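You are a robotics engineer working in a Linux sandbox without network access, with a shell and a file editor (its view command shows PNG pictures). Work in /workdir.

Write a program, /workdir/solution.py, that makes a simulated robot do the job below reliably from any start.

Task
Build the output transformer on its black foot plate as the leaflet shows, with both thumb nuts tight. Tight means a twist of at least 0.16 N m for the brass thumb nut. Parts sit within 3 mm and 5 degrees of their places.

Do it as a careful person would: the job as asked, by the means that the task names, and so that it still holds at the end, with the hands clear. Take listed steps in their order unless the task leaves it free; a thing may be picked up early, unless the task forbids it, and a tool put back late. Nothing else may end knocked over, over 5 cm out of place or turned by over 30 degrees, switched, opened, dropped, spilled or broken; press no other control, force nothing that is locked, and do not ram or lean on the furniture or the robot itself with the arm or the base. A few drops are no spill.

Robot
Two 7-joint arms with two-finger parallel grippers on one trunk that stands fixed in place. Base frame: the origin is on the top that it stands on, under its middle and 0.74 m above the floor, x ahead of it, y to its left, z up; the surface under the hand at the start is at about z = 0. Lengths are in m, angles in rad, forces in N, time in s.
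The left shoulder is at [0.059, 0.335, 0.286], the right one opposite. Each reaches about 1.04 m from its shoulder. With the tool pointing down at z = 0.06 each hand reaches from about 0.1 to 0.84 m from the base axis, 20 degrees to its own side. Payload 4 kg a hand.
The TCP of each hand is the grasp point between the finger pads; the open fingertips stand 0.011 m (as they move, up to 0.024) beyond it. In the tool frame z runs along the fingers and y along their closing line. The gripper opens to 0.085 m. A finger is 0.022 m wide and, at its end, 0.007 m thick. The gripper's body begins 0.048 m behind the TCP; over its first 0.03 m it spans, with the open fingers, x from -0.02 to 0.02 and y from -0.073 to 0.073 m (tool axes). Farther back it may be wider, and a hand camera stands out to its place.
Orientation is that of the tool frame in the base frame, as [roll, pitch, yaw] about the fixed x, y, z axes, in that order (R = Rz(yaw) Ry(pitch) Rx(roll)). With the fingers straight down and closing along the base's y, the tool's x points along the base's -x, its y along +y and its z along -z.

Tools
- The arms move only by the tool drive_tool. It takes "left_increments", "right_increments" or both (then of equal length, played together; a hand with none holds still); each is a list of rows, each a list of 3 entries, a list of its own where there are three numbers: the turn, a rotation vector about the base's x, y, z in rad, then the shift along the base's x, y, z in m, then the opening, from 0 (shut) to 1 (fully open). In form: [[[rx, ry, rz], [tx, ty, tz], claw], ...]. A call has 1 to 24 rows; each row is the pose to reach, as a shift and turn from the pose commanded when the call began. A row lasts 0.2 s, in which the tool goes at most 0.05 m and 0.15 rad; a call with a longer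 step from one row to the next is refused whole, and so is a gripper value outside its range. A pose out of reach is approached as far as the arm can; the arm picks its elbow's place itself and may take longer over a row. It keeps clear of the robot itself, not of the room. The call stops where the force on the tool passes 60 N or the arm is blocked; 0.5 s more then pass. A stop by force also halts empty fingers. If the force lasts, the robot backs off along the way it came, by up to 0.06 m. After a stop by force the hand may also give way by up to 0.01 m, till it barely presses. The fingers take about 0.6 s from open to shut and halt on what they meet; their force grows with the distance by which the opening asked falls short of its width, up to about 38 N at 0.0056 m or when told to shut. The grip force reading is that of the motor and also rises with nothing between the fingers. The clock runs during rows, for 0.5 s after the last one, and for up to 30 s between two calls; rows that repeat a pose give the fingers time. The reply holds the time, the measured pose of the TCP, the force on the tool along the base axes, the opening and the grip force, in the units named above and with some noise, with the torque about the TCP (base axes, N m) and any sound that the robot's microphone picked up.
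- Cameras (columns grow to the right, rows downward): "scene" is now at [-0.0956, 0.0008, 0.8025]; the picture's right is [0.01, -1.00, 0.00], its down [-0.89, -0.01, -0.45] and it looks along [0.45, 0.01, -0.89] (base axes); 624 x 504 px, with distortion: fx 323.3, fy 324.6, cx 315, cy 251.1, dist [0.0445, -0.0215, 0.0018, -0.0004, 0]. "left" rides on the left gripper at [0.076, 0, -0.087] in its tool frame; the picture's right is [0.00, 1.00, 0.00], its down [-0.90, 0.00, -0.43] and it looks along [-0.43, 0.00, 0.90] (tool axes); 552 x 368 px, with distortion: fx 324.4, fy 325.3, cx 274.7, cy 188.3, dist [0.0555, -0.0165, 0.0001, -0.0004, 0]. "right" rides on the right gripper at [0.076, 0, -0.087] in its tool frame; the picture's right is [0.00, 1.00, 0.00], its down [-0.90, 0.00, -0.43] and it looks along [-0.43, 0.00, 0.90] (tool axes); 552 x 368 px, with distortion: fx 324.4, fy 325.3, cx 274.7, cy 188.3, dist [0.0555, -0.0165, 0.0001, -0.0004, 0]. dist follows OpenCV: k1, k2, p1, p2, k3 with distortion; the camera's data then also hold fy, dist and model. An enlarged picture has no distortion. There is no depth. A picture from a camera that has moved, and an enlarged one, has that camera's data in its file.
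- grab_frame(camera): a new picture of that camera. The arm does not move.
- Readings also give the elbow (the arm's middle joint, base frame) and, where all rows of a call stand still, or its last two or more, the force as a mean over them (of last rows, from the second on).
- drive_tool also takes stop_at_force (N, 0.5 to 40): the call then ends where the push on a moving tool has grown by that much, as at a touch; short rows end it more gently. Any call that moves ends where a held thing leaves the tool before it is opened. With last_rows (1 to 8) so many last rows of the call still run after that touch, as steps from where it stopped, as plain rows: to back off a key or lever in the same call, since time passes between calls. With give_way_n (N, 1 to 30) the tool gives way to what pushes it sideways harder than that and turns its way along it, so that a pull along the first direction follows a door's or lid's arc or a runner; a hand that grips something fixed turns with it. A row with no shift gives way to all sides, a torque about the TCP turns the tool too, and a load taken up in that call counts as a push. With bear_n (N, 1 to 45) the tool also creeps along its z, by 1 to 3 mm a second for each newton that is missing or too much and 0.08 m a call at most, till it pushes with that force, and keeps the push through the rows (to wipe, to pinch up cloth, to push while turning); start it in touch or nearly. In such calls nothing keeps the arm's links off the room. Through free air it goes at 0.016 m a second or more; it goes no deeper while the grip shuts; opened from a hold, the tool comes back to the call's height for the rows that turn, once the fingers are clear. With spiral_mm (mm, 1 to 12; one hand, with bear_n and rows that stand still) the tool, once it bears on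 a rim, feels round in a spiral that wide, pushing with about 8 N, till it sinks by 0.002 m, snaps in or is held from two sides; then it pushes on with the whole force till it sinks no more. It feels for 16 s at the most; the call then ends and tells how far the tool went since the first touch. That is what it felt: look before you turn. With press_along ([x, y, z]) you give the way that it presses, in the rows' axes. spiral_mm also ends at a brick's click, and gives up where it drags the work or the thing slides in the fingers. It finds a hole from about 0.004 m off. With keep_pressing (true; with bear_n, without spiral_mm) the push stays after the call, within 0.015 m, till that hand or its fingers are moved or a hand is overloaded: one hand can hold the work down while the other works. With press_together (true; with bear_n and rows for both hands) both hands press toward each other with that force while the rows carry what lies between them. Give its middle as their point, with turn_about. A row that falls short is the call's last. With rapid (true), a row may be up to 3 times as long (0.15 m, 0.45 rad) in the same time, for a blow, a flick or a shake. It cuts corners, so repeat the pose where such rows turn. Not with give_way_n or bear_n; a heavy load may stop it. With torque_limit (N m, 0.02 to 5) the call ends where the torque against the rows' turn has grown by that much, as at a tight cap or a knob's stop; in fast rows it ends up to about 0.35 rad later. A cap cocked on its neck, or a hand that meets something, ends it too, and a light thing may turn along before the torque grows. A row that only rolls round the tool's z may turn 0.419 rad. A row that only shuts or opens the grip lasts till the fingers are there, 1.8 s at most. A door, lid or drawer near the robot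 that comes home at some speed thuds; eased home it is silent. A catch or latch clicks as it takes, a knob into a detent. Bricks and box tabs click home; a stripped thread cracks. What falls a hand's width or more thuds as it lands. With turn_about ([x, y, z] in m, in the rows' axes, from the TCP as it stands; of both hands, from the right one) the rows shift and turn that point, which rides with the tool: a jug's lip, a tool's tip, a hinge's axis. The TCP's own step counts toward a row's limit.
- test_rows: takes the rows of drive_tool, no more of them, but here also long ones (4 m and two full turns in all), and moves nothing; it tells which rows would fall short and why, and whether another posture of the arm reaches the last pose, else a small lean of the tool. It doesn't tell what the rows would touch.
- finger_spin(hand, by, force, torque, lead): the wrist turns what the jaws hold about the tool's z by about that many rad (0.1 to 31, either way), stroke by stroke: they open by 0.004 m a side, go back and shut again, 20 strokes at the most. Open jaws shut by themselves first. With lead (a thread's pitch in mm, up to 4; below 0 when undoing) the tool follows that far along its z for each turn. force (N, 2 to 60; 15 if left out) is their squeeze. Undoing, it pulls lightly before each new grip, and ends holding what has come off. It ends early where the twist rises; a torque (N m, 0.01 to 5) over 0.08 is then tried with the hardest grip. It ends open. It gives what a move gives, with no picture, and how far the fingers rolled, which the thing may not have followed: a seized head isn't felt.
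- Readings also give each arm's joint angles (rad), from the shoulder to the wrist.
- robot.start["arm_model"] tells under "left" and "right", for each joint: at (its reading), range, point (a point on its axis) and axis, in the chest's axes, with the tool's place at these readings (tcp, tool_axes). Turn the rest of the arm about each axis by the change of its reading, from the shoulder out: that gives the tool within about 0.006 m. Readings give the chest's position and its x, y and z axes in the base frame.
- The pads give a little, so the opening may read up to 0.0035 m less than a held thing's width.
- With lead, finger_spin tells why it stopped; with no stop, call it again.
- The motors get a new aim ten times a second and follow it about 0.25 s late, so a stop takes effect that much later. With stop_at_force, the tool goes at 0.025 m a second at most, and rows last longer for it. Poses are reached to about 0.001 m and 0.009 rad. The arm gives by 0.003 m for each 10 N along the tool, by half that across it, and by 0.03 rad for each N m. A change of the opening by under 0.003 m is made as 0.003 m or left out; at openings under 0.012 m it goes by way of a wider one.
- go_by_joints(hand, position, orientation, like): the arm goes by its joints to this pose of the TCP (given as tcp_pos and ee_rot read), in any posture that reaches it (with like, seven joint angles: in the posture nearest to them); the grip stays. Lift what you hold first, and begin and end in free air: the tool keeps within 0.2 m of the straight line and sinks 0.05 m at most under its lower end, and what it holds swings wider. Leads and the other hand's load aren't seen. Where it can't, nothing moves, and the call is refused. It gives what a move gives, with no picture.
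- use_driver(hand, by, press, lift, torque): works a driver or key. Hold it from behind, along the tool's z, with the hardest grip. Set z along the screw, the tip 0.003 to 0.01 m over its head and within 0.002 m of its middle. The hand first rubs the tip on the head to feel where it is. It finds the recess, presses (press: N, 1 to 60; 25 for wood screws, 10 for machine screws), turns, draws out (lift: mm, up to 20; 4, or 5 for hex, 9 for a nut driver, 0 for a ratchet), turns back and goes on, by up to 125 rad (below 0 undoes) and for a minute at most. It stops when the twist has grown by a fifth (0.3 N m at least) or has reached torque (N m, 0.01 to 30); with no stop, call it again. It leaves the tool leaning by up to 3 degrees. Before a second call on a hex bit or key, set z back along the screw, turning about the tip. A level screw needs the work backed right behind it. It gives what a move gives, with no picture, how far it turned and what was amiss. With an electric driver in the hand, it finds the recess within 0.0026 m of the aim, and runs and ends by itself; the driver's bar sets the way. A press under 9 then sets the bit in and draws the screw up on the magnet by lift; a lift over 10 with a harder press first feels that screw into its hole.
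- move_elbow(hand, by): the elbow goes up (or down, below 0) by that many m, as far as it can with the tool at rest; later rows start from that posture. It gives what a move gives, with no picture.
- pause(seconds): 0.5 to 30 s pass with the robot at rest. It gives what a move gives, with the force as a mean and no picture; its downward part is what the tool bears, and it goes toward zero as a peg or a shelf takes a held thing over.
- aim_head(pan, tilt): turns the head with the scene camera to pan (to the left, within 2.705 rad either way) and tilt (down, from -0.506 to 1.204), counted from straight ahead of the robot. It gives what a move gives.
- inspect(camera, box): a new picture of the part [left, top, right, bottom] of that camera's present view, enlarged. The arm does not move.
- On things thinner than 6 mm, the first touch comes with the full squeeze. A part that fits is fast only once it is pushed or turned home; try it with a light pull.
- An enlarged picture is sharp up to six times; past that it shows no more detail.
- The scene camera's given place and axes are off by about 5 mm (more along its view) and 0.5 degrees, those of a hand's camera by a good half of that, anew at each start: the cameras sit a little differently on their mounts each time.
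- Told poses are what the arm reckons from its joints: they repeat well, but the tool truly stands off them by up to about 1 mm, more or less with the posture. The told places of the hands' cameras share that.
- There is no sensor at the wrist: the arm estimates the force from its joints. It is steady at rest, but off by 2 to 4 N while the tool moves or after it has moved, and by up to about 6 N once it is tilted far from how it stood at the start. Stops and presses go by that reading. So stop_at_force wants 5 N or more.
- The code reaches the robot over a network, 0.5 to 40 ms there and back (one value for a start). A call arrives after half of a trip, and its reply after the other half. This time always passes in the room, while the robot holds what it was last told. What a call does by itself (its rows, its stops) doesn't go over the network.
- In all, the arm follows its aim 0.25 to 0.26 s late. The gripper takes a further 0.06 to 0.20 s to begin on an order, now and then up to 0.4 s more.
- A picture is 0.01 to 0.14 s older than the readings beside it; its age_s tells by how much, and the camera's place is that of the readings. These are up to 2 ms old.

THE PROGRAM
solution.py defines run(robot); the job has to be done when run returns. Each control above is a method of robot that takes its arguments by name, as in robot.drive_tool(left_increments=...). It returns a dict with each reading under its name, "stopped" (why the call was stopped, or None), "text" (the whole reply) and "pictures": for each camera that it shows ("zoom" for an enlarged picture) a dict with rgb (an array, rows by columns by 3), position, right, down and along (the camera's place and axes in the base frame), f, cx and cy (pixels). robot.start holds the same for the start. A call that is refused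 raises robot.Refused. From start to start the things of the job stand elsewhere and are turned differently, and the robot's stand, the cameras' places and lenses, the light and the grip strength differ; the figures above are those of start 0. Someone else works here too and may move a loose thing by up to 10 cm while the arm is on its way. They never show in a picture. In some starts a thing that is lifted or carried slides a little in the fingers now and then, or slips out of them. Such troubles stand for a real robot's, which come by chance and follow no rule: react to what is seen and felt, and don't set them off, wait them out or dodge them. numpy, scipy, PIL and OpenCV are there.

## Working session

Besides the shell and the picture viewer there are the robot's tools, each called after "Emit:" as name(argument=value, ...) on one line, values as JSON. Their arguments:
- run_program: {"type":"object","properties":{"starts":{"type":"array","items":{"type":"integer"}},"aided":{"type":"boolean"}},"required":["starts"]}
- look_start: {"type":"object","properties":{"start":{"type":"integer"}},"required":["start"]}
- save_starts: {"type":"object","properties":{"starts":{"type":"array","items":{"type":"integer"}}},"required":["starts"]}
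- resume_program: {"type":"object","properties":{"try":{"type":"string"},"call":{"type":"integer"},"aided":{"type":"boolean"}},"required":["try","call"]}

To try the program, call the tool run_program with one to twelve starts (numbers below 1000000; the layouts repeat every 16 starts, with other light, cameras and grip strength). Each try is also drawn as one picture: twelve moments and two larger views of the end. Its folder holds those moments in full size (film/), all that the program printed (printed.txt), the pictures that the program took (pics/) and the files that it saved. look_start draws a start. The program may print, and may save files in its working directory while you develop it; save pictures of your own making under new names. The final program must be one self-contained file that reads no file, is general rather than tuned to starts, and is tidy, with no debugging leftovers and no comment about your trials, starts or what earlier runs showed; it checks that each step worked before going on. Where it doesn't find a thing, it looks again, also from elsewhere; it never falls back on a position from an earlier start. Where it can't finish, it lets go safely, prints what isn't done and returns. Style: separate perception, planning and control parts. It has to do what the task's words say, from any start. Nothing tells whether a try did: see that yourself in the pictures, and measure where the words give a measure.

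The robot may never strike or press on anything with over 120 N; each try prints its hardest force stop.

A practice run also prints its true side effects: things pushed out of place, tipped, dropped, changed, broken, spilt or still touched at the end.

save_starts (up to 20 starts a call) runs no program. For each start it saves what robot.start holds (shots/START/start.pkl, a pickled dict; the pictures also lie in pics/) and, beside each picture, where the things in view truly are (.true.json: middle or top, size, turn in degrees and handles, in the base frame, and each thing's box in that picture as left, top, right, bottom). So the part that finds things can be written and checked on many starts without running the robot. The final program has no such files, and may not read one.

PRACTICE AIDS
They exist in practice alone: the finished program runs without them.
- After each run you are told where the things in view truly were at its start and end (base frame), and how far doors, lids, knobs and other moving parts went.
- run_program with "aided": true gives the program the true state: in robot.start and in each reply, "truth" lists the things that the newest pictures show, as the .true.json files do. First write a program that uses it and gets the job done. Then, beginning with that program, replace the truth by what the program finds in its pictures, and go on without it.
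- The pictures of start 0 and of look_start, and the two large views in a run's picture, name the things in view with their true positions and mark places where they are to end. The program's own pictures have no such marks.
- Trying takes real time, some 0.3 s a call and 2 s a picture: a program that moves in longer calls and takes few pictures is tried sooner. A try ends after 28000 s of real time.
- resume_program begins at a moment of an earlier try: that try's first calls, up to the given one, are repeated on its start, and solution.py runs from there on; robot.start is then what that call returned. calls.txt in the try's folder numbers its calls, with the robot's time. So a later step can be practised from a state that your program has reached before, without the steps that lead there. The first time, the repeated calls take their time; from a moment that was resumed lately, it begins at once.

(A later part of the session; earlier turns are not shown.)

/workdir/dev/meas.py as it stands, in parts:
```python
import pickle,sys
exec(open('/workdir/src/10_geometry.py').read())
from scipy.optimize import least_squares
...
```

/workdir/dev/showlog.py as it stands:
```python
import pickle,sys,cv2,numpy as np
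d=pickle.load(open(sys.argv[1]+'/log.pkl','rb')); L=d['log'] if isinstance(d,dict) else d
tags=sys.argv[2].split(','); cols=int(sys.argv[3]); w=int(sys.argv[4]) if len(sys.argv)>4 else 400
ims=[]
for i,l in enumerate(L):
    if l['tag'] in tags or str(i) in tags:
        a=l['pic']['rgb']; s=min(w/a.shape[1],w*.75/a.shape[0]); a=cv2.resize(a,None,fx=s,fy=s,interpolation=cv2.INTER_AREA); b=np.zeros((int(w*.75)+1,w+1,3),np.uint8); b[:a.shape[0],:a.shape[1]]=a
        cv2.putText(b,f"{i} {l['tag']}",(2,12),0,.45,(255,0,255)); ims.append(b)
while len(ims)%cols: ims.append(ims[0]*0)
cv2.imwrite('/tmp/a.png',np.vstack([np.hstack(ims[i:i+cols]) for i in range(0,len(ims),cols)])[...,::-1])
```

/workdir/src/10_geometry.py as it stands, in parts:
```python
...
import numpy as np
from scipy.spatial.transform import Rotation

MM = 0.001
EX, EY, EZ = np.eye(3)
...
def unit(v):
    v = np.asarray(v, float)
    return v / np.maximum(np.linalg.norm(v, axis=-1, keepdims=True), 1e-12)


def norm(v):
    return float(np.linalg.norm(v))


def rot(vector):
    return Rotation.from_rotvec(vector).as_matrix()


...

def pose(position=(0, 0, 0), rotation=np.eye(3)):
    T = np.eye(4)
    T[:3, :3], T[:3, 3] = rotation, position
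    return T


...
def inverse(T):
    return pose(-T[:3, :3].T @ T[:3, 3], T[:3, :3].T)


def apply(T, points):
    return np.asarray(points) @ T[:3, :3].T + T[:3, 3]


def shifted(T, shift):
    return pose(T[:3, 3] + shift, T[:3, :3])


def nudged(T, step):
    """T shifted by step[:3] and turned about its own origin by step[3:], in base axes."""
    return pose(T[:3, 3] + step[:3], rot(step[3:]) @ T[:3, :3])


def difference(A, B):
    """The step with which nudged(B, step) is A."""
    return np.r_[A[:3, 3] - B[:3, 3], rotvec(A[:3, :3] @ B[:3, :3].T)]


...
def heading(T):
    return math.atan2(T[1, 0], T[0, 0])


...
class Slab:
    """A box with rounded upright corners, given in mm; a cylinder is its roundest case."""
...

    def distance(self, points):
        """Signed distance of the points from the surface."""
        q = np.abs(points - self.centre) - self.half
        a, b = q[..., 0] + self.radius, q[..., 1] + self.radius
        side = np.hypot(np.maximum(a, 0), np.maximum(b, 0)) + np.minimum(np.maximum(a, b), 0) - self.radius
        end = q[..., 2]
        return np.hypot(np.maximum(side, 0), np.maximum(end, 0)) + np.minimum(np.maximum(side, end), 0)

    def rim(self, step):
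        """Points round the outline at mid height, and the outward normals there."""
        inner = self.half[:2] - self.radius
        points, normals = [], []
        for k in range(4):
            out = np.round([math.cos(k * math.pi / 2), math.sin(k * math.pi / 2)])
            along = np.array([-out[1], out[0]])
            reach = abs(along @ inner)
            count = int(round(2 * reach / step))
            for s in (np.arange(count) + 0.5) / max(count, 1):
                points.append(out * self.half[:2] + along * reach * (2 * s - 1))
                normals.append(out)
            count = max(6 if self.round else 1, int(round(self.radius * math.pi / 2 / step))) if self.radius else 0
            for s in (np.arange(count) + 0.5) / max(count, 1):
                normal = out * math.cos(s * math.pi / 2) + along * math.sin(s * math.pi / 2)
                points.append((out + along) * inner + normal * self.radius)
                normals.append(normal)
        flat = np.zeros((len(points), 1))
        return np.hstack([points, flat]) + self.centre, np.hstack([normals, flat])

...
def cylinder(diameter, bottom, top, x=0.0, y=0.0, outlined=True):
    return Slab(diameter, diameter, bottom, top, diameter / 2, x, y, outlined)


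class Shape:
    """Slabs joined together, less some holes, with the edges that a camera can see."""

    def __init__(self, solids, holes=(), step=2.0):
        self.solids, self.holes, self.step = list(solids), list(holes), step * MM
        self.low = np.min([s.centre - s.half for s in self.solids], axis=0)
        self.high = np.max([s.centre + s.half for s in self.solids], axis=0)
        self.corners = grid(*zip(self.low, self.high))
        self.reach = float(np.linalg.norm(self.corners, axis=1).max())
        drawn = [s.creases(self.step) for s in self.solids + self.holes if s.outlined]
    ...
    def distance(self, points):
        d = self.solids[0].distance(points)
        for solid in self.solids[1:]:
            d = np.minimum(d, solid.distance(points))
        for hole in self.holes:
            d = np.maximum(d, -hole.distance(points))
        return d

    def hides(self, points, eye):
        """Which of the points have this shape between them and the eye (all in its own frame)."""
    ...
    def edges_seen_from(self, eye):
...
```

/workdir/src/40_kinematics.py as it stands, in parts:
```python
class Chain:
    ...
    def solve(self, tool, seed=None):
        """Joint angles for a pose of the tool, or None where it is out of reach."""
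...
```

```bash
cd /workdir
python3 - <<'E'
s=open('src/10_geometry.py').read()
old=s[s.index("    def distance(self, points):\n        \"\"\"Signed"):s.index("    def rim(self")]
new='''    def side_distance(self, points):
        """Signed distance of the points from the outline, seen along z."""
        a = np.abs(points[..., 0] - self.centre[0]) - self.half[0] + self.radius
        b = np.abs(points[..., 1] - self.centre[1]) - self.half[1] + self.radius
        return np.hypot(np.maximum(a, 0), np.maximum(b, 0)) + np.minimum(np.maximum(a, b), 0) - self.radius

    def distance(self, points):
        """Signed distance of the points from the surface."""
        side, end = self.side_distance(points), np.abs(points[..., 2] - self.centre[2]) - self.half[2]
        return np.hypot(np.maximum(side, 0), np.maximum(end, 0)) + np.minimum(np.maximum(side, end), 0)

'''
s=s.replace(old,new).replace("-hole.distance(","-hole.side_distance(").replace("less some holes,","less some through holes,")
open('src/10_geometry.py','w').write(s)
E
cat > src/20_models.py <<'E'


# ======================================================================================
# Models of the kit and the hand (sizes in mm)
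# ======================================================================================

SIDES = (-1, 1)
STUD_X = 58
STUD_TOP = 118

# The foot plate's frame lies on the table under its middle, x along the line of the studs.
FOOT = Shape(
    [Slab(150, 70, 9, 15)]
    + [Slab(94.8, 5, 15, 20, y=s * 14.9) for s in SIDES] + [Slab(5, 24.8, 15, 20, x=s * 44.9) for s in SIDES]
    + [Slab(126, 13, 9, 15, y=s * 41.5, outlined=False) for s in SIDES]
    + [Slab(13, 46, 9, 15, x=s * 81.5, outlined=False) for s in SIDES]
    + [cylinder(11, 15, 20, x=s * STUD_X, outlined=False) for s in SIDES]
    + [cylinder(5.9, 20, STUD_TOP - 1.5, x=s * STUD_X) for s in SIDES]
    + [cylinder(3.6, STUD_TOP - 1.5, STUD_TOP, x=s * STUD_X) for s in SIDES], step=2.5)

# A part's frame lies in its middle, x along its length and z up as it sits in the transformer.
CORE = Shape([Slab(84, 24, -28, -14), Slab(28, 24, -14, 28)] + [Slab(14, 24, -14, 28, x=s * 35) for s in SIDES])
WASHER = Shape([Slab(54, 48, -1, 1, 5)], [Slab(29.2, 25.2, -1, 1)])
COIL = Shape([Slab(54, 48, 4, 5.5, 5), Slab(52, 46, -4, 4, 5, outlined=False), Slab(54, 48, -5.5, -4, 5)],
             [Slab(29.2, 25.2, -5.5, 5.5)])
BAR = Shape([Slab(84, 24, -7, 7)])
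CLAMP = Shape([Slab(140, 34, -2, 2, 3)] + [Slab(80, 3.5, -8, -2, y=s * 15, outlined=False) for s in SIDES],
              [cylinder(6.9, -2, 2, x=s * STUD_X) for s in SIDES], step=2.5)
SPACER = Shape([cylinder(14, -8, 8)], [cylinder(6.8, -8, 8)], step=1.0)
TERMINAL = Shape([Slab(140, 36, -2, 2, 3)] + [cylinder(5, 2, 8, x=x, outlined=False) for x in range(-35, 36, 14)],
                 [cylinder(6.9, -2, 2, x=s * STUD_X) for s in SIDES], step=2.5)
NUT = Shape([cylinder(23.4, -7, 7)], [cylinder(6.4, -7, 7)], step=1.2)
E
cat > src/30_vision.py <<'E'


# ======================================================================================
# Perception: fitting a model's edges to pictures
# ======================================================================================

BINS = 8  # directions into which edges are sorted for a search


def camera_pose(picture):
    axes = np.column_stack([picture["right"], picture["down"], picture["along"]])
    return pose(picture["position"], Rotation.from_matrix(axes).as_matrix())


class View:
    """A picture without distortion, its camera, and the known things that can hide others in it."""

    def __init__(self, picture, correction=np.eye(4), blockers=()):
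        rgb = np.asarray(picture["rgb"], np.float32)
        self.f, self.centre = picture["f"], np.array([picture["cx"], picture["cy"]])
        self.size = np.array(rgb.shape[1::-1])
        if picture.get("dist") is not None:
            wanted = np.array([[self.f, 0, self.centre[0]], [0, self.f, self.centre[1]], [0, 0, 1]])
            given = wanted.copy()
            given[1, 1] = picture["fy"]
            maps = cv2.initUndistortRectifyMap(given, np.array(picture["dist"]), None, wanted,
                                               tuple(self.size.tolist()), cv2.CV_32FC1)
            rgb = cv2.remap(rgb, *maps, cv2.INTER_CUBIC, borderMode=cv2.BORDER_REPLICATE)
        self.rgb = rgb
        self.gain = 150 / max(np.percentile(rgb[::4, ::4].mean(axis=2), 75), 40)
        self.told = camera_pose(picture)
        self.camera = self.told @ correction
        self.blockers = list(blockers)
        self.cache = {}

    @property
    def eye(self):
        return self.camera[:3, 3]

    def project(self, points):
        c = (np.asarray(points) - self.eye) @ self.camera[:3, :3]
        return c[..., :2] / np.maximum(c[..., 2:], 0.01) * self.f + self.centre

    def depth(self, points):
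        return np.maximum((np.asarray(points) - self.eye) @ self.camera[:3, 2], 0.01)

    def scale(self, point):
        """Pixels per metre at that point."""
        return self.f / float(self.depth(point))

    def on_plane(self, pixels, z):
        pixels = np.asarray(pixels, float)
        rays = np.concatenate([(pixels - self.centre) / self.f, np.ones_like(pixels[..., :1])], axis=-1)
        rays = rays @ self.camera[:3, :3].T
        return self.eye + rays * (z - self.eye[2]) / np.minimum(rays[..., 2:], -0.05)

    def frames(self, pixels, margin=2):
        return ((pixels >= margin) & (pixels <= self.size - 1 - margin)).all(axis=-1)

    def blocked(self, points):
        hidden = np.zeros(len(points), bool)
        for shape, T in self.blockers:
            back = inverse(T)
            hidden |= shape.hides(apply(back, points), apply(back, self.eye))
        return hidden

    def smoothed(self, sigma):
        level = max(0, round(2 * math.log2(sigma / 0.8)))
        if level not in self.cache:
            self.cache[level] = cv2.GaussianBlur(self.rgb * np.float32(self.gain), (0, 0), 0.8 * 2 ** (level / 2))
        return self.cache[level]

    def colours(self, points):
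        pixels = self.project(points)
        pixels = np.round(pixels[self.frames(pixels)]).astype(int)
        return self.smoothed(0.8)[pixels[:, 1], pixels[:, 0]]

    def edge_maps(self, cell):
        """For cells of about that many pixels: how well an edge of each direction is borne out."""
        key = ("edges", max(0, round(3 * math.log2(cell))))
        if key not in self.cache:
            size = np.maximum(np.round(self.size / 2 ** (key[1] / 3)).astype(int), 8)
            small = cv2.resize(self.smoothed(0.8), tuple(size.tolist()), interpolation=cv2.INTER_AREA)
            gx, gy = (cv2.Sobel(small, cv2.CV_32F, *order) / 8 for order in ((1, 0), (0, 1)))
            c, s = (gx * gx - gy * gy).sum(axis=2), 2 * (gx * gy).sum(axis=2)
            energy = np.hypot(c, s) + 1e-6
            strength = energy / (energy + max(20.0, 12 * np.median(energy)))
            maps = []
            for k in range(BINS):
                agree = (1 + (c * math.cos(2 * math.pi * k / BINS) + s * math.sin(2 * math.pi * k / BINS)) / energy) / 2
                maps.append(cv2.GaussianBlur((strength * agree ** 6).astype(np.float32), (0, 0), 0.9))
            maps = np.array(maps)
            self.cache[key] = maps - 0.5 * maps.mean(axis=0), size / self.size
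        return self.cache[key]


def outline(view, shape, T, use_blockers=True):
    """The edge points of a shape that a view shows: in the base frame, as pixels, and their normals."""
    points, tangents = shape.edges_seen_from(apply(inverse(T), view.eye))
    points, tangents = apply(T, points), tangents @ T[:3, :3].T
    pixels = view.project(points)
    along = view.project(points + 0.1 * MM * tangents) - pixels
    keep = np.linalg.norm(along, axis=1) > 0.25 * 0.1 * MM * view.f / view.depth(points)
    if use_blockers:
        keep &= view.frames(pixels, 3)
        keep[keep] = ~view.blocked(points[keep])
    along = unit(along[keep])
    return points[keep], pixels[keep], np.column_stack([-along[:, 1], along[:, 0]])


def nearest_edges(view, pixels, normals, reach):
    """How far along each normal (pixels) the likeliest edge of the picture lies; nan where there is none."""
    spacing = max(0.5, reach / 10)
    image = view.smoothed(max(0.8, spacing))
    count = math.ceil(reach / spacing)
    steps = np.arange(-count - 2, count + 3) * spacing
    along = np.column_stack([normals[:, 1], -normals[:, 0]]) * max(1.5, 2 * spacing)
    lines = []
    for side in (-1, 0, 1):
        at = (pixels[:, None] + side * along[:, None] + steps[:, None] * normals[:, None]).astype(np.float32)
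        lines.append(cv2.remap(image, at[..., 0], at[..., 1], cv2.INTER_CUBIC, borderMode=cv2.BORDER_REPLICATE))
    profile = sum(lines) / 3
    slope = np.linalg.norm(profile[:, 2:] - profile[:, :-2], axis=2)
    across = np.linalg.norm(lines[2] - lines[0], axis=2)[:, 2:-2] * spacing / max(1.5, 2 * spacing)
    before, here, after = slope[:, :-2], slope[:, 1:-1], slope[:, 2:]
    floor = 3.0 * max(1.0, math.sqrt(spacing / 0.5))
    peaks = (here >= before) & (here > after) & (here > floor) & (here > 2 * across)
    merit = peaks * here / (here + 4 * floor) * np.exp(-(steps[2:-2] / reach) ** 2)
    rows, best = np.arange(len(pixels)), merit.argmax(axis=1)
    a, b, c = before[rows, best], here[rows, best], after[rows, best]
    offsets = steps[2:-2][best] + 0.5 * spacing * (a - c) / np.minimum(a - 2 * b + c, -1e-6)
    return np.where(merit[rows, best] > 0, offsets, np.nan)


def claimed_by_another(pixels, normals, offsets, gap):
    """Which of the edges found lie nearer to another edge of the model than to their own."""
    found = pixels + np.nan_to_num(offsets)[:, None] * normals
    along = np.column_stack([normals[:, 1], -normals[:, 0]])
    off = np.abs(found @ normals.T - (pixels * normals).sum(axis=1))
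    beside = np.abs(found @ along.T - (pixels * along).sum(axis=1)) < gap
    rival = beside & (np.abs(normals @ normals.T) > 0.95) & (off < 0.7 * np.abs(offsets)[:, None] - 0.3)
    return rival.any(axis=1)


class Fit:
    """A pose that was found, the share of the model's edges that bear it out, and how sure it is."""

    def __init__(self, T, quality, count, information):
        self.T, self.quality, self.count, self.information = T, quality, count, information


def spread(shift, lift, tip, spin):
    """Standard deviations of a pose: level shift, height, tilt and heading."""
    return np.array([shift, shift, lift, tip, tip, spin])


def refine(shape, T, views, sigma, reach=2.5 * MM, finest=0.4 * MM, expected=None):
    """Draw the shape's edges on to those of the pictures, near an expected pose."""
    expected = T if expected is None else expected
    rounds = max(2, math.ceil(math.log(reach / finest) / math.log(1.45)))
    weights = np.diag(sigma ** -2.0)
    for now in list(np.geomspace(reach, finest, rounds)) + [finest]:
        terms = [edge_terms(view, shape, T, now) for view in views]
        J, errors, limits, noise = [np.concatenate(column) for column in zip(*terms)]
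        found = np.isfinite(errors)
        J, errors, limits, noise = J[found], errors[found], limits[found], noise[found]
        step = np.zeros(6)
        for _ in range(4):
            trust = np.maximum(1 - ((errors - J @ step) / limits) ** 2, 0) ** 2
            weighted = J.T * trust / noise ** 2
            information = weighted @ J
            step = np.linalg.solve(information + weights, weighted @ errors + weights @ difference(expected, T))
        T = nudged(T, step)
    borne_out = int((np.abs(errors - J @ step) < 0.6 * limits).sum())
    return Fit(T, borne_out / max(len(found), 1), borne_out, information)


def edge_terms(view, shape, T, reach):
    """For each edge point in view: its motion with the pose, its error, the error's limit and its noise (m)."""
    points, pixels, normals = outline(view, shape, T)
    if not len(points):
        return np.zeros((0, 6)), np.zeros(0), np.zeros(0), np.zeros(0)
    scale = view.f / view.depth(points)
    typical = float(np.median(scale))
    limit = max(reach * typical, 1.3)
    offsets = nearest_edges(view, pixels, normals, limit)
    offsets[claimed_by_another(pixels, normals, offsets, 0.55 * shape.step * typical)] = np.nan
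    slant = (normals * (pixels - view.centre)).sum(axis=1) / view.f
    motion = np.column_stack([normals, -slant]) @ view.camera[:3, :3].T
    J = np.hstack([motion, np.cross(points - T[:3, 3], motion)])
    noise = math.hypot(0.2 / typical, 0.04 * MM) * math.sqrt(max(len(points), 20) / 10)
    return J, offsets / scale, limit / scale, np.full(len(points), noise)


def search(view, shape, guesses, reach, cell, keep=4):
    """Slide each guessed pose over the picture, level and up to `reach` far; the best few, with scores."""
    if not len(guesses):
        return []
    maps, shrink = view.edge_maps(cell * view.scale(guesses[0][:3, 3]))
    radius = math.ceil(reach * view.scale(guesses[0][:3, 3]) * shrink[0])
    maps = np.pad(maps, ((0, 0), (2 * radius, 2 * radius), (2 * radius, 2 * radius)))
    windows = np.lib.stride_tricks.sliding_window_view(maps, (2 * radius + 1,) * 2, axis=(1, 2))
    found = []
    for T in guesses:
        _, pixels, normals = outline(view, shape, T, use_blockers=False)
        thin = slice(None, None, max(1, len(pixels) // 110))
        cells = np.round((pixels[thin] + 0.5) * shrink - 0.5).astype(int) + radius
        bins = np.round(np.arctan2(normals[thin, 1], normals[thin, 0]) / math.pi * BINS).astype(int) % BINS
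        inside = ((cells >= 0) & (cells < windows.shape[2:0:-1])).all(axis=1)
        if inside.sum() < 8:
            continue
        scores = windows[bins[inside], cells[inside, 1], cells[inside, 0]].sum(axis=0)
        scores /= math.sqrt(inside.sum() * len(inside))
        row, column = np.unravel_index(scores.argmax(), scores.shape)
        pixel = view.project(T[:3, 3]) + (np.array([column, row]) - radius) / shrink
        found.append((float(scores[row, column]), pose(view.on_plane(pixel, T[2, 3]), T[:3, :3])))
    return sorted(found, key=lambda item: -item[0])[:keep]


def locate(shape, guesses, views, sigma, reach, cell=1.0 * MM, keep=4, finest=0.4 * MM):
    """The best fit that a search from these guesses in the first view leads to, or None."""
    fits = [refine(shape, T, views, sigma, 2.5 * cell, finest) for _, T in search(views[0], shape, guesses, reach, cell, keep)]
    return max(fits, key=lambda fit: fit.quality, default=None)


def calibrate(sightings):
    """A hand camera's true place on its mount, from fits of the foot plate seen from several sides."""
    slop = np.diag(spread(0.25 * MM, 0.25 * MM, 0.001, 0.001) ** 2)
    whiten = [np.linalg.cholesky(np.linalg.inv(np.linalg.inv(fit.information + np.eye(6)) + slop)).T
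              for _, fit in sightings]
    level = pose(sightings[0][1].T[:3, 3] * [1, 1, 0], rot(EZ * heading(sightings[0][1].T)))

    def misfit(x):
        correction, foot = pose(x[:3], rot(x[3:6])), nudged(level, x[6:])
        errors = [w @ difference(view.told @ correction @ inverse(view.camera) @ fit.T, foot)
                  for w, (view, fit) in zip(whiten, sightings)]
        return np.concatenate(errors + [x[:6] / spread(4 * MM, 7 * MM, 0.008, 0.008),
                                        x[6:] / spread(1, 0.7 * MM, 0.001, 1)])

    x = least_squares(misfit, np.zeros(12), x_scale=MM, loss="soft_l1", f_scale=2).x
    return pose(x[:3], rot(x[3:6])), nudged(level, x[6:])
E
sed -i 's/^from scipy.spatial.transform import Rotation/from scipy.optimize import least_squares\nfrom scipy.spatial.transform import Rotation/' src/10_geometry.py
cat > dev/common.py <<'E'
import glob,pickle,time,sys
for f in sorted(glob.glob('/workdir/src/*.py')): exec(compile(open(f).read(),f,'exec'))
np.set_printoptions(precision=2,suppress=True,linewidth=190)
RUNS={s:f'/workdir/runs/{"007" if s in(4,8) else "008"}_start{s}' for s in(0,1,3,4,6,7,8,10,11,14)}
def load(s): return pickle.load(open(RUNS[s]+'/log.pkl','rb'))
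def draw(view,items,crop=None,w=400):
    im=np.clip(view.rgb,0,255).astype(np.uint8); allp=[]
    pts=[(outline(view,sh,T)[1],c) for sh,T,c in items]
    x0=y0=0; s=w/im.shape[1]
    if crop and pts and len(pts[0][0]):
        p=pts[0][0]; c=(p.min(0)+p.max(0))/2; r=max((p.max(0)-p.min(0)).max()*crop/2,20); x0,y0=c[0]-r,c[1]-r*.75; s=w/2/r
    im=cv2.warpAffine(im,np.array([[s,0,-x0*s],[0,s,-y0*s]]),(w,int(w*.75)),flags=cv2.INTER_CUBIC)
    for p,c in pts:
        for u in p: cv2.circle(im,tuple(np.round((u-[x0,y0])*s*16).astype(int).tolist()),10,c,-1,cv2.LINE_AA,4)
    return im
def label(im,t,y=12): cv2.putText(im,t,(2,y),0,.42,(0,0,0),3); cv2.putText(im,t,(2,y),0,.42,(255,255,255),1); return im
def sheet(ims,cols,name='/tmp/a.png'):
    ims=list(ims)
    while len(ims)%cols: ims.append(ims[0]*0)
    cv2.imwrite(name,np.vstack([np.hstack(ims[i:i+cols]) for i in range(0,len(ims),cols)])[...,::-1])
MAG=(255,0,255);GRN=(0,255,0)
E
cat > dev/cal.py <<'E'
exec(open('/workdir/dev/common.py').read())
ims=[];CAL={}
for s in RUNS:
    d=load(s); F=pose(d['B']+[-0.06,0,0],rot(EZ*np.pi/2))
    for h in('right','left'):
        t=time.time(); S=[]
        for l in d['log']:
            if l['tag']=='cal' and l['cam']==h:
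                v=View(l['pic']); fit=locate(FOOT,[shifted(F,EZ*z) for z in(-.006,0,.006)],[v],spread(.02,.02,.02,.05),0.015,keep=2,finest=.5*MM); S.append((v,fit))
        C,T=calibrate(S); S2=[]
        for v,f in S:
            v.camera=v.told@C; S2.append((v,refine(FOOT,T,[v],spread(.02,.02,.02,.05),1.5*MM,.5*MM)))
        C,T=calibrate(S2); CAL[s,h]=C
        res=np.array([difference(v.told@C@inverse(v.camera)@f.T,T) for v,f in S2])*1e3
        print(s,h[0],'cal',difference(C,np.eye(4))*1e3,'foot',difference(T,F)*1e3,'q',np.array([f.quality for v,f in S2]),'rms',np.sqrt((res**2).mean(0)),'%.1fs'%(time.time()-t))
        if s in(1,14): ims+=[draw(v,[(FOOT,f.T,MAG)]) for v,f in S2[:4]]
sheet(ims[:4]+ims[-4:],4); pickle.dump(CAL,open('/workdir/dev/cal.pkl','wb'))
E
python3 dev/cal.py
```

```text
0 r cal [ 1.94  1.    6.19  1.89  7.61 -2.89] foot [-0.33  0.49  0.28 -0.52  0.18  5.51] q [0.75 0.75 0.89 0.78 0.82] rms [ 0.12  0.18  0.75 14.09  0.66  3.98] 1.2s
0 l cal [-0.54  1.64 -2.82  1.9  -0.84 -2.57] foot [ 0.08 -1.37 -0.77 -1.41 -0.12  0.03] q [0.76 0.75 0.83 0.82 0.73] rms [ 0.16  0.14  0.43 11.81  1.66  1.08] 1.2s
1 r cal [-3.09 -0.28  0.15 -6.13  0.7  -2.19] foot [-0.84 -0.73  0.1   0.21  0.65 -0.47] q [0.74 0.75 0.91 0.72 0.78] rms [ 0.13  0.21  0.61 12.99  1.45  0.97] 1.2s
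1 l cal [ 0.9  -1.33  0.15  3.59  1.18 -0.41] foot [-0.69  1.09  0.02  0.43  0.3   0.15] q [0.79 0.76 0.83 0.75 0.76] rms [0.09 0.07 0.25 2.62 1.69 0.64] 1.0s
3 r cal [ 0.95  3.05  4.63 -3.99  2.4   5.3 ] foot [ 1.69 -0.67 -0.11 -0.4  -0.64 -6.07] q [0.76 0.78 0.83 0.72] rms [ 0.11  0.14  0.43 11.11  1.98  0.93] 0.8s
3 l cal [ 2.55  3.09 -3.71 -0.14  9.99 -0.62] foot [-0.3  -0.72 -0.15 -1.12 -0.06  1.73] q [0.81 0.81 0.84 0.78 0.84] rms [ 0.12  0.13  0.52 12.87  1.75  0.7 ] 0.9s
4 r cal [-1.89  1.1  -1.31  2.54  3.21 -3.23] foot [ 0.14 -0.47  0.06  0.13  0.02 -1.79] q [0.77 0.79 0.79 0.74] rms [0.11 0.12 0.36 2.82 1.   0.97] 0.8s
4 l cal [ 3.35 -2.71 -2.56  2.02 -0.67  0.07] foot [ 0.3   0.43 -0.07 -0.59 -0.1  -0.4 ] q [0.78 0.87 0.8  0.84 0.86] rms [0.09 0.29 0.33 1.55 1.53 1.05] 1.0s
6 r cal [-0.42  2.26  3.29 -1.01  1.65 -4.2 ] foot [ 0.8  -0.28 -0.27 -0.31 -0.05 -0.63] q [0.76 0.81 0.82 0.79 0.77] rms [ 0.05  0.13  0.51 10.14  1.53  1.29] 1.0s
6 l cal [ 2.89  4.19  0.64 -0.58  3.76  2.54] foot [-1.13 -0.11 -0.15 -0.09  0.69  3.19] q [0.8  0.7  0.9  0.8  0.79] rms [ 0.14  0.21  0.51 13.76  1.41  0.54] 1.0s
7 r cal [-0.55 -1.24  2.5  -1.32 -1.42 -0.77] foot [ 0.11  0.64  0.17  0.97  0.71 -0.62] q [0.79 0.78 0.81 0.77 0.71] rms [0.06 0.15 0.38 1.96 1.38 1.37] 1.0s
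7 l cal [ 0.79  0.42  4.75  3.26 -4.27  3.14] foot [-0.89  0.61  0.37  1.65  1.57  0.86] q [0.79 0.8  0.8  0.8  0.85] rms [ 0.19  0.26  0.42 10.3   2.38  0.52] 0.9s
8 r cal [ 2.68  1.48  3.87 -1.51  5.41  3.9 ] foot [ 0.81 -1.    0.26 -0.25 -0.5  -1.02] q [0.73 0.69 0.84 0.7  0.66] rms [0.17 0.21 0.43 3.14 0.58 1.58] 0.8s
8 l cal [2.4  1.21 4.08 3.57 4.13 2.82] foot [-0.38  0.87 -0.39  0.42 -0.05 -2.21] q [0.78 0.77 0.78 0.8 ] rms [0.19 0.08 0.24 0.79 0.68 0.87] 0.6s
10 r cal [-2.41 -1.9   2.85  3.17 -5.41 -4.23] foot [-0.21 -0.71 -0.05 -0.6   0.11 -0.05] q [0.76 0.74 0.79 0.77 0.73] rms [0.22 0.13 0.3  1.75 0.84 0.99] 0.9s
10 l cal [-2.18  2.76 -1.   -3.24 -1.86  3.2 ] foot [ 1.16 -0.31 -0.11 -0.96 -0.32  1.33] q [0.63 0.75 0.75 0.76] rms [0.08 0.09 0.24 0.76 1.21 0.58] 0.8s
11 r cal [ 1.55 -1.42 -6.07  5.72  1.24  2.41] foot [ 0.36 -0.58 -0.27 -0.15 -0.26 -2.13] q [0.73 0.75 0.84 0.77 0.83] rms [0.15 0.11 0.43 4.6  0.84 1.41] 1.1s
11 l cal [-0.88  1.22  1.82  3.8   4.02 -2.54] foot [ 0.14  0.86 -0.05 -0.09 -0.33 -1.14] q [0.78 0.77 0.75 0.8  0.81] rms [ 0.07  0.16  0.36 10.11  1.3   0.87] 0.9s
14 r cal [-0.23  2.52 -4.1   0.99  1.03 -5.61] foot [ 0.77  0.23 -0.01  0.05  0.06  4.22] q [0.78 0.78 0.94 0.78 0.79] rms [ 0.32  0.26  0.55 12.84  1.3   1.4 ] 1.1s
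14 l cal [ 2.19  1.15 -1.73 -2.36  5.95 -2.54] foot [ 0.01 -1.18 -0.1  -0.71 -0.09  1.41] q [0.79 0.75 0.89 0.78 0.81] rms [ 0.46  0.22  0.54 12.72  2.31  1.07] 1.0s
```

```bash
cd /workdir; ls -la . src dev runs
```

```text
.:
total 60
drwxr-xr-x  8 agent agent  4096 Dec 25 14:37 .
drwxr-xr-x 22 root  root   4096 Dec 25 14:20 ..
drwxr-xr-x  2 agent agent  4096 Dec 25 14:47 dev
-rw-r--r--  1 agent agent   503 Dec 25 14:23 lst.py
-rw-r--r--  1 agent agent   432 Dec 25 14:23 mont.py
drwxr-xr-x  2 agent agent  4096 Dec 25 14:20 pics
drwxr-xr-x 17 agent agent  4096 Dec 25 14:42 runs
drwxr-xr-x 18 agent agent  4096 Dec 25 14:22 shots
-rw-r--r--  1 agent agent 14772 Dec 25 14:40 solution.py
drwxr-xr-x  2 agent agent  4096 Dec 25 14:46 src
drwxr-xr-x  3 agent agent  4096 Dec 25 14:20 start0

dev:
total 56
drwxr-xr-x 2 agent agent 4096 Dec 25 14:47 .
drwxr-xr-x 8 agent agent 4096 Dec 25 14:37 ..
-rw-r--r-- 1 agent agent 2067 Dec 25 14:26 base0.py
-rw-r--r-- 1 agent agent 3453 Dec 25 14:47 cal.pkl
-rw-r--r-- 1 agent agent 1040 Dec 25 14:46 cal.py
-rw-r--r-- 1 agent agent  727 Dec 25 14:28 chk.py
-rw-r--r-- 1 agent agent 1283 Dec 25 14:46 common.py
-rw-r--r-- 1 agent agent  882 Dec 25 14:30 m2.py
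-rw-r--r-- 1 agent agent 1467 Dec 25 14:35 m3.py
-rw-r--r-- 1 agent agent 4487 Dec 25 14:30 meas.py
-rw-r--r-- 1 agent agent  725 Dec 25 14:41 showlog.py
-rw-r--r-- 1 agent agent 2364 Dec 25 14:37 t1.py
-rw-r--r-- 1 agent agent 3400 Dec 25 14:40 t2.py

runs:
total 68
drwxr-xr-x 17 agent agent 4096 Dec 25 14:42 .
drwxr-xr-x  8 agent agent 4096 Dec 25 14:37 ..
drwxr-xr-x  3 agent agent 4096 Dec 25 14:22 002_start1
drwxr-xr-x  4 agent agent 4096 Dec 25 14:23 003_start0
drwxr-xr-x  4 agent agent 4096 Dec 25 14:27 004_start0
drwxr-xr-x  4 agent agent 4096 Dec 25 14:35 005_start0
drwxr-xr-x  4 agent agent 4096 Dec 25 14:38 006_start1
drwxr-xr-x  4 agent agent 4096 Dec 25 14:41 007_start4
drwxr-xr-x  4 agent agent 4096 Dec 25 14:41 007_start8
drwxr-xr-x  4 agent agent 4096 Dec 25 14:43 008_start0
drwxr-xr-x  4 agent agent 4096 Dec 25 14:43 008_start1
drwxr-xr-x  4 agent agent 4096 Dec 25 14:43 008_start10
drwxr-xr-x  4 agent agent 4096 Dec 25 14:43 008_start11
drwxr-xr-x  4 agent agent 4096 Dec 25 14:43 008_start14
drwxr-xr-x  4 agent agent 4096 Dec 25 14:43 008_start3
drwxr-xr-x  4 agent agent 4096 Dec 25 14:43 008_start6
drwxr-xr-x  4 agent agent 4096 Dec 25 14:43 008_start7

src:
total 44
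drwxr-xr-x 2 agent agent  4096 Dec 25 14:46 .
drwxr-xr-x 8 agent agent  4096 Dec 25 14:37 ..
-rw-r--r-- 1 agent agent  8615 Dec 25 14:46 10_geometry.py
-rw-r--r-- 1 agent agent  1878 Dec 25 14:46 20_models.py
-rw-r--r-- 1 agent agent 12509 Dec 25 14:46 30_vision.py
-rw-r--r-- 1 agent agent  3054 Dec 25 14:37 40_kinematics.py
```

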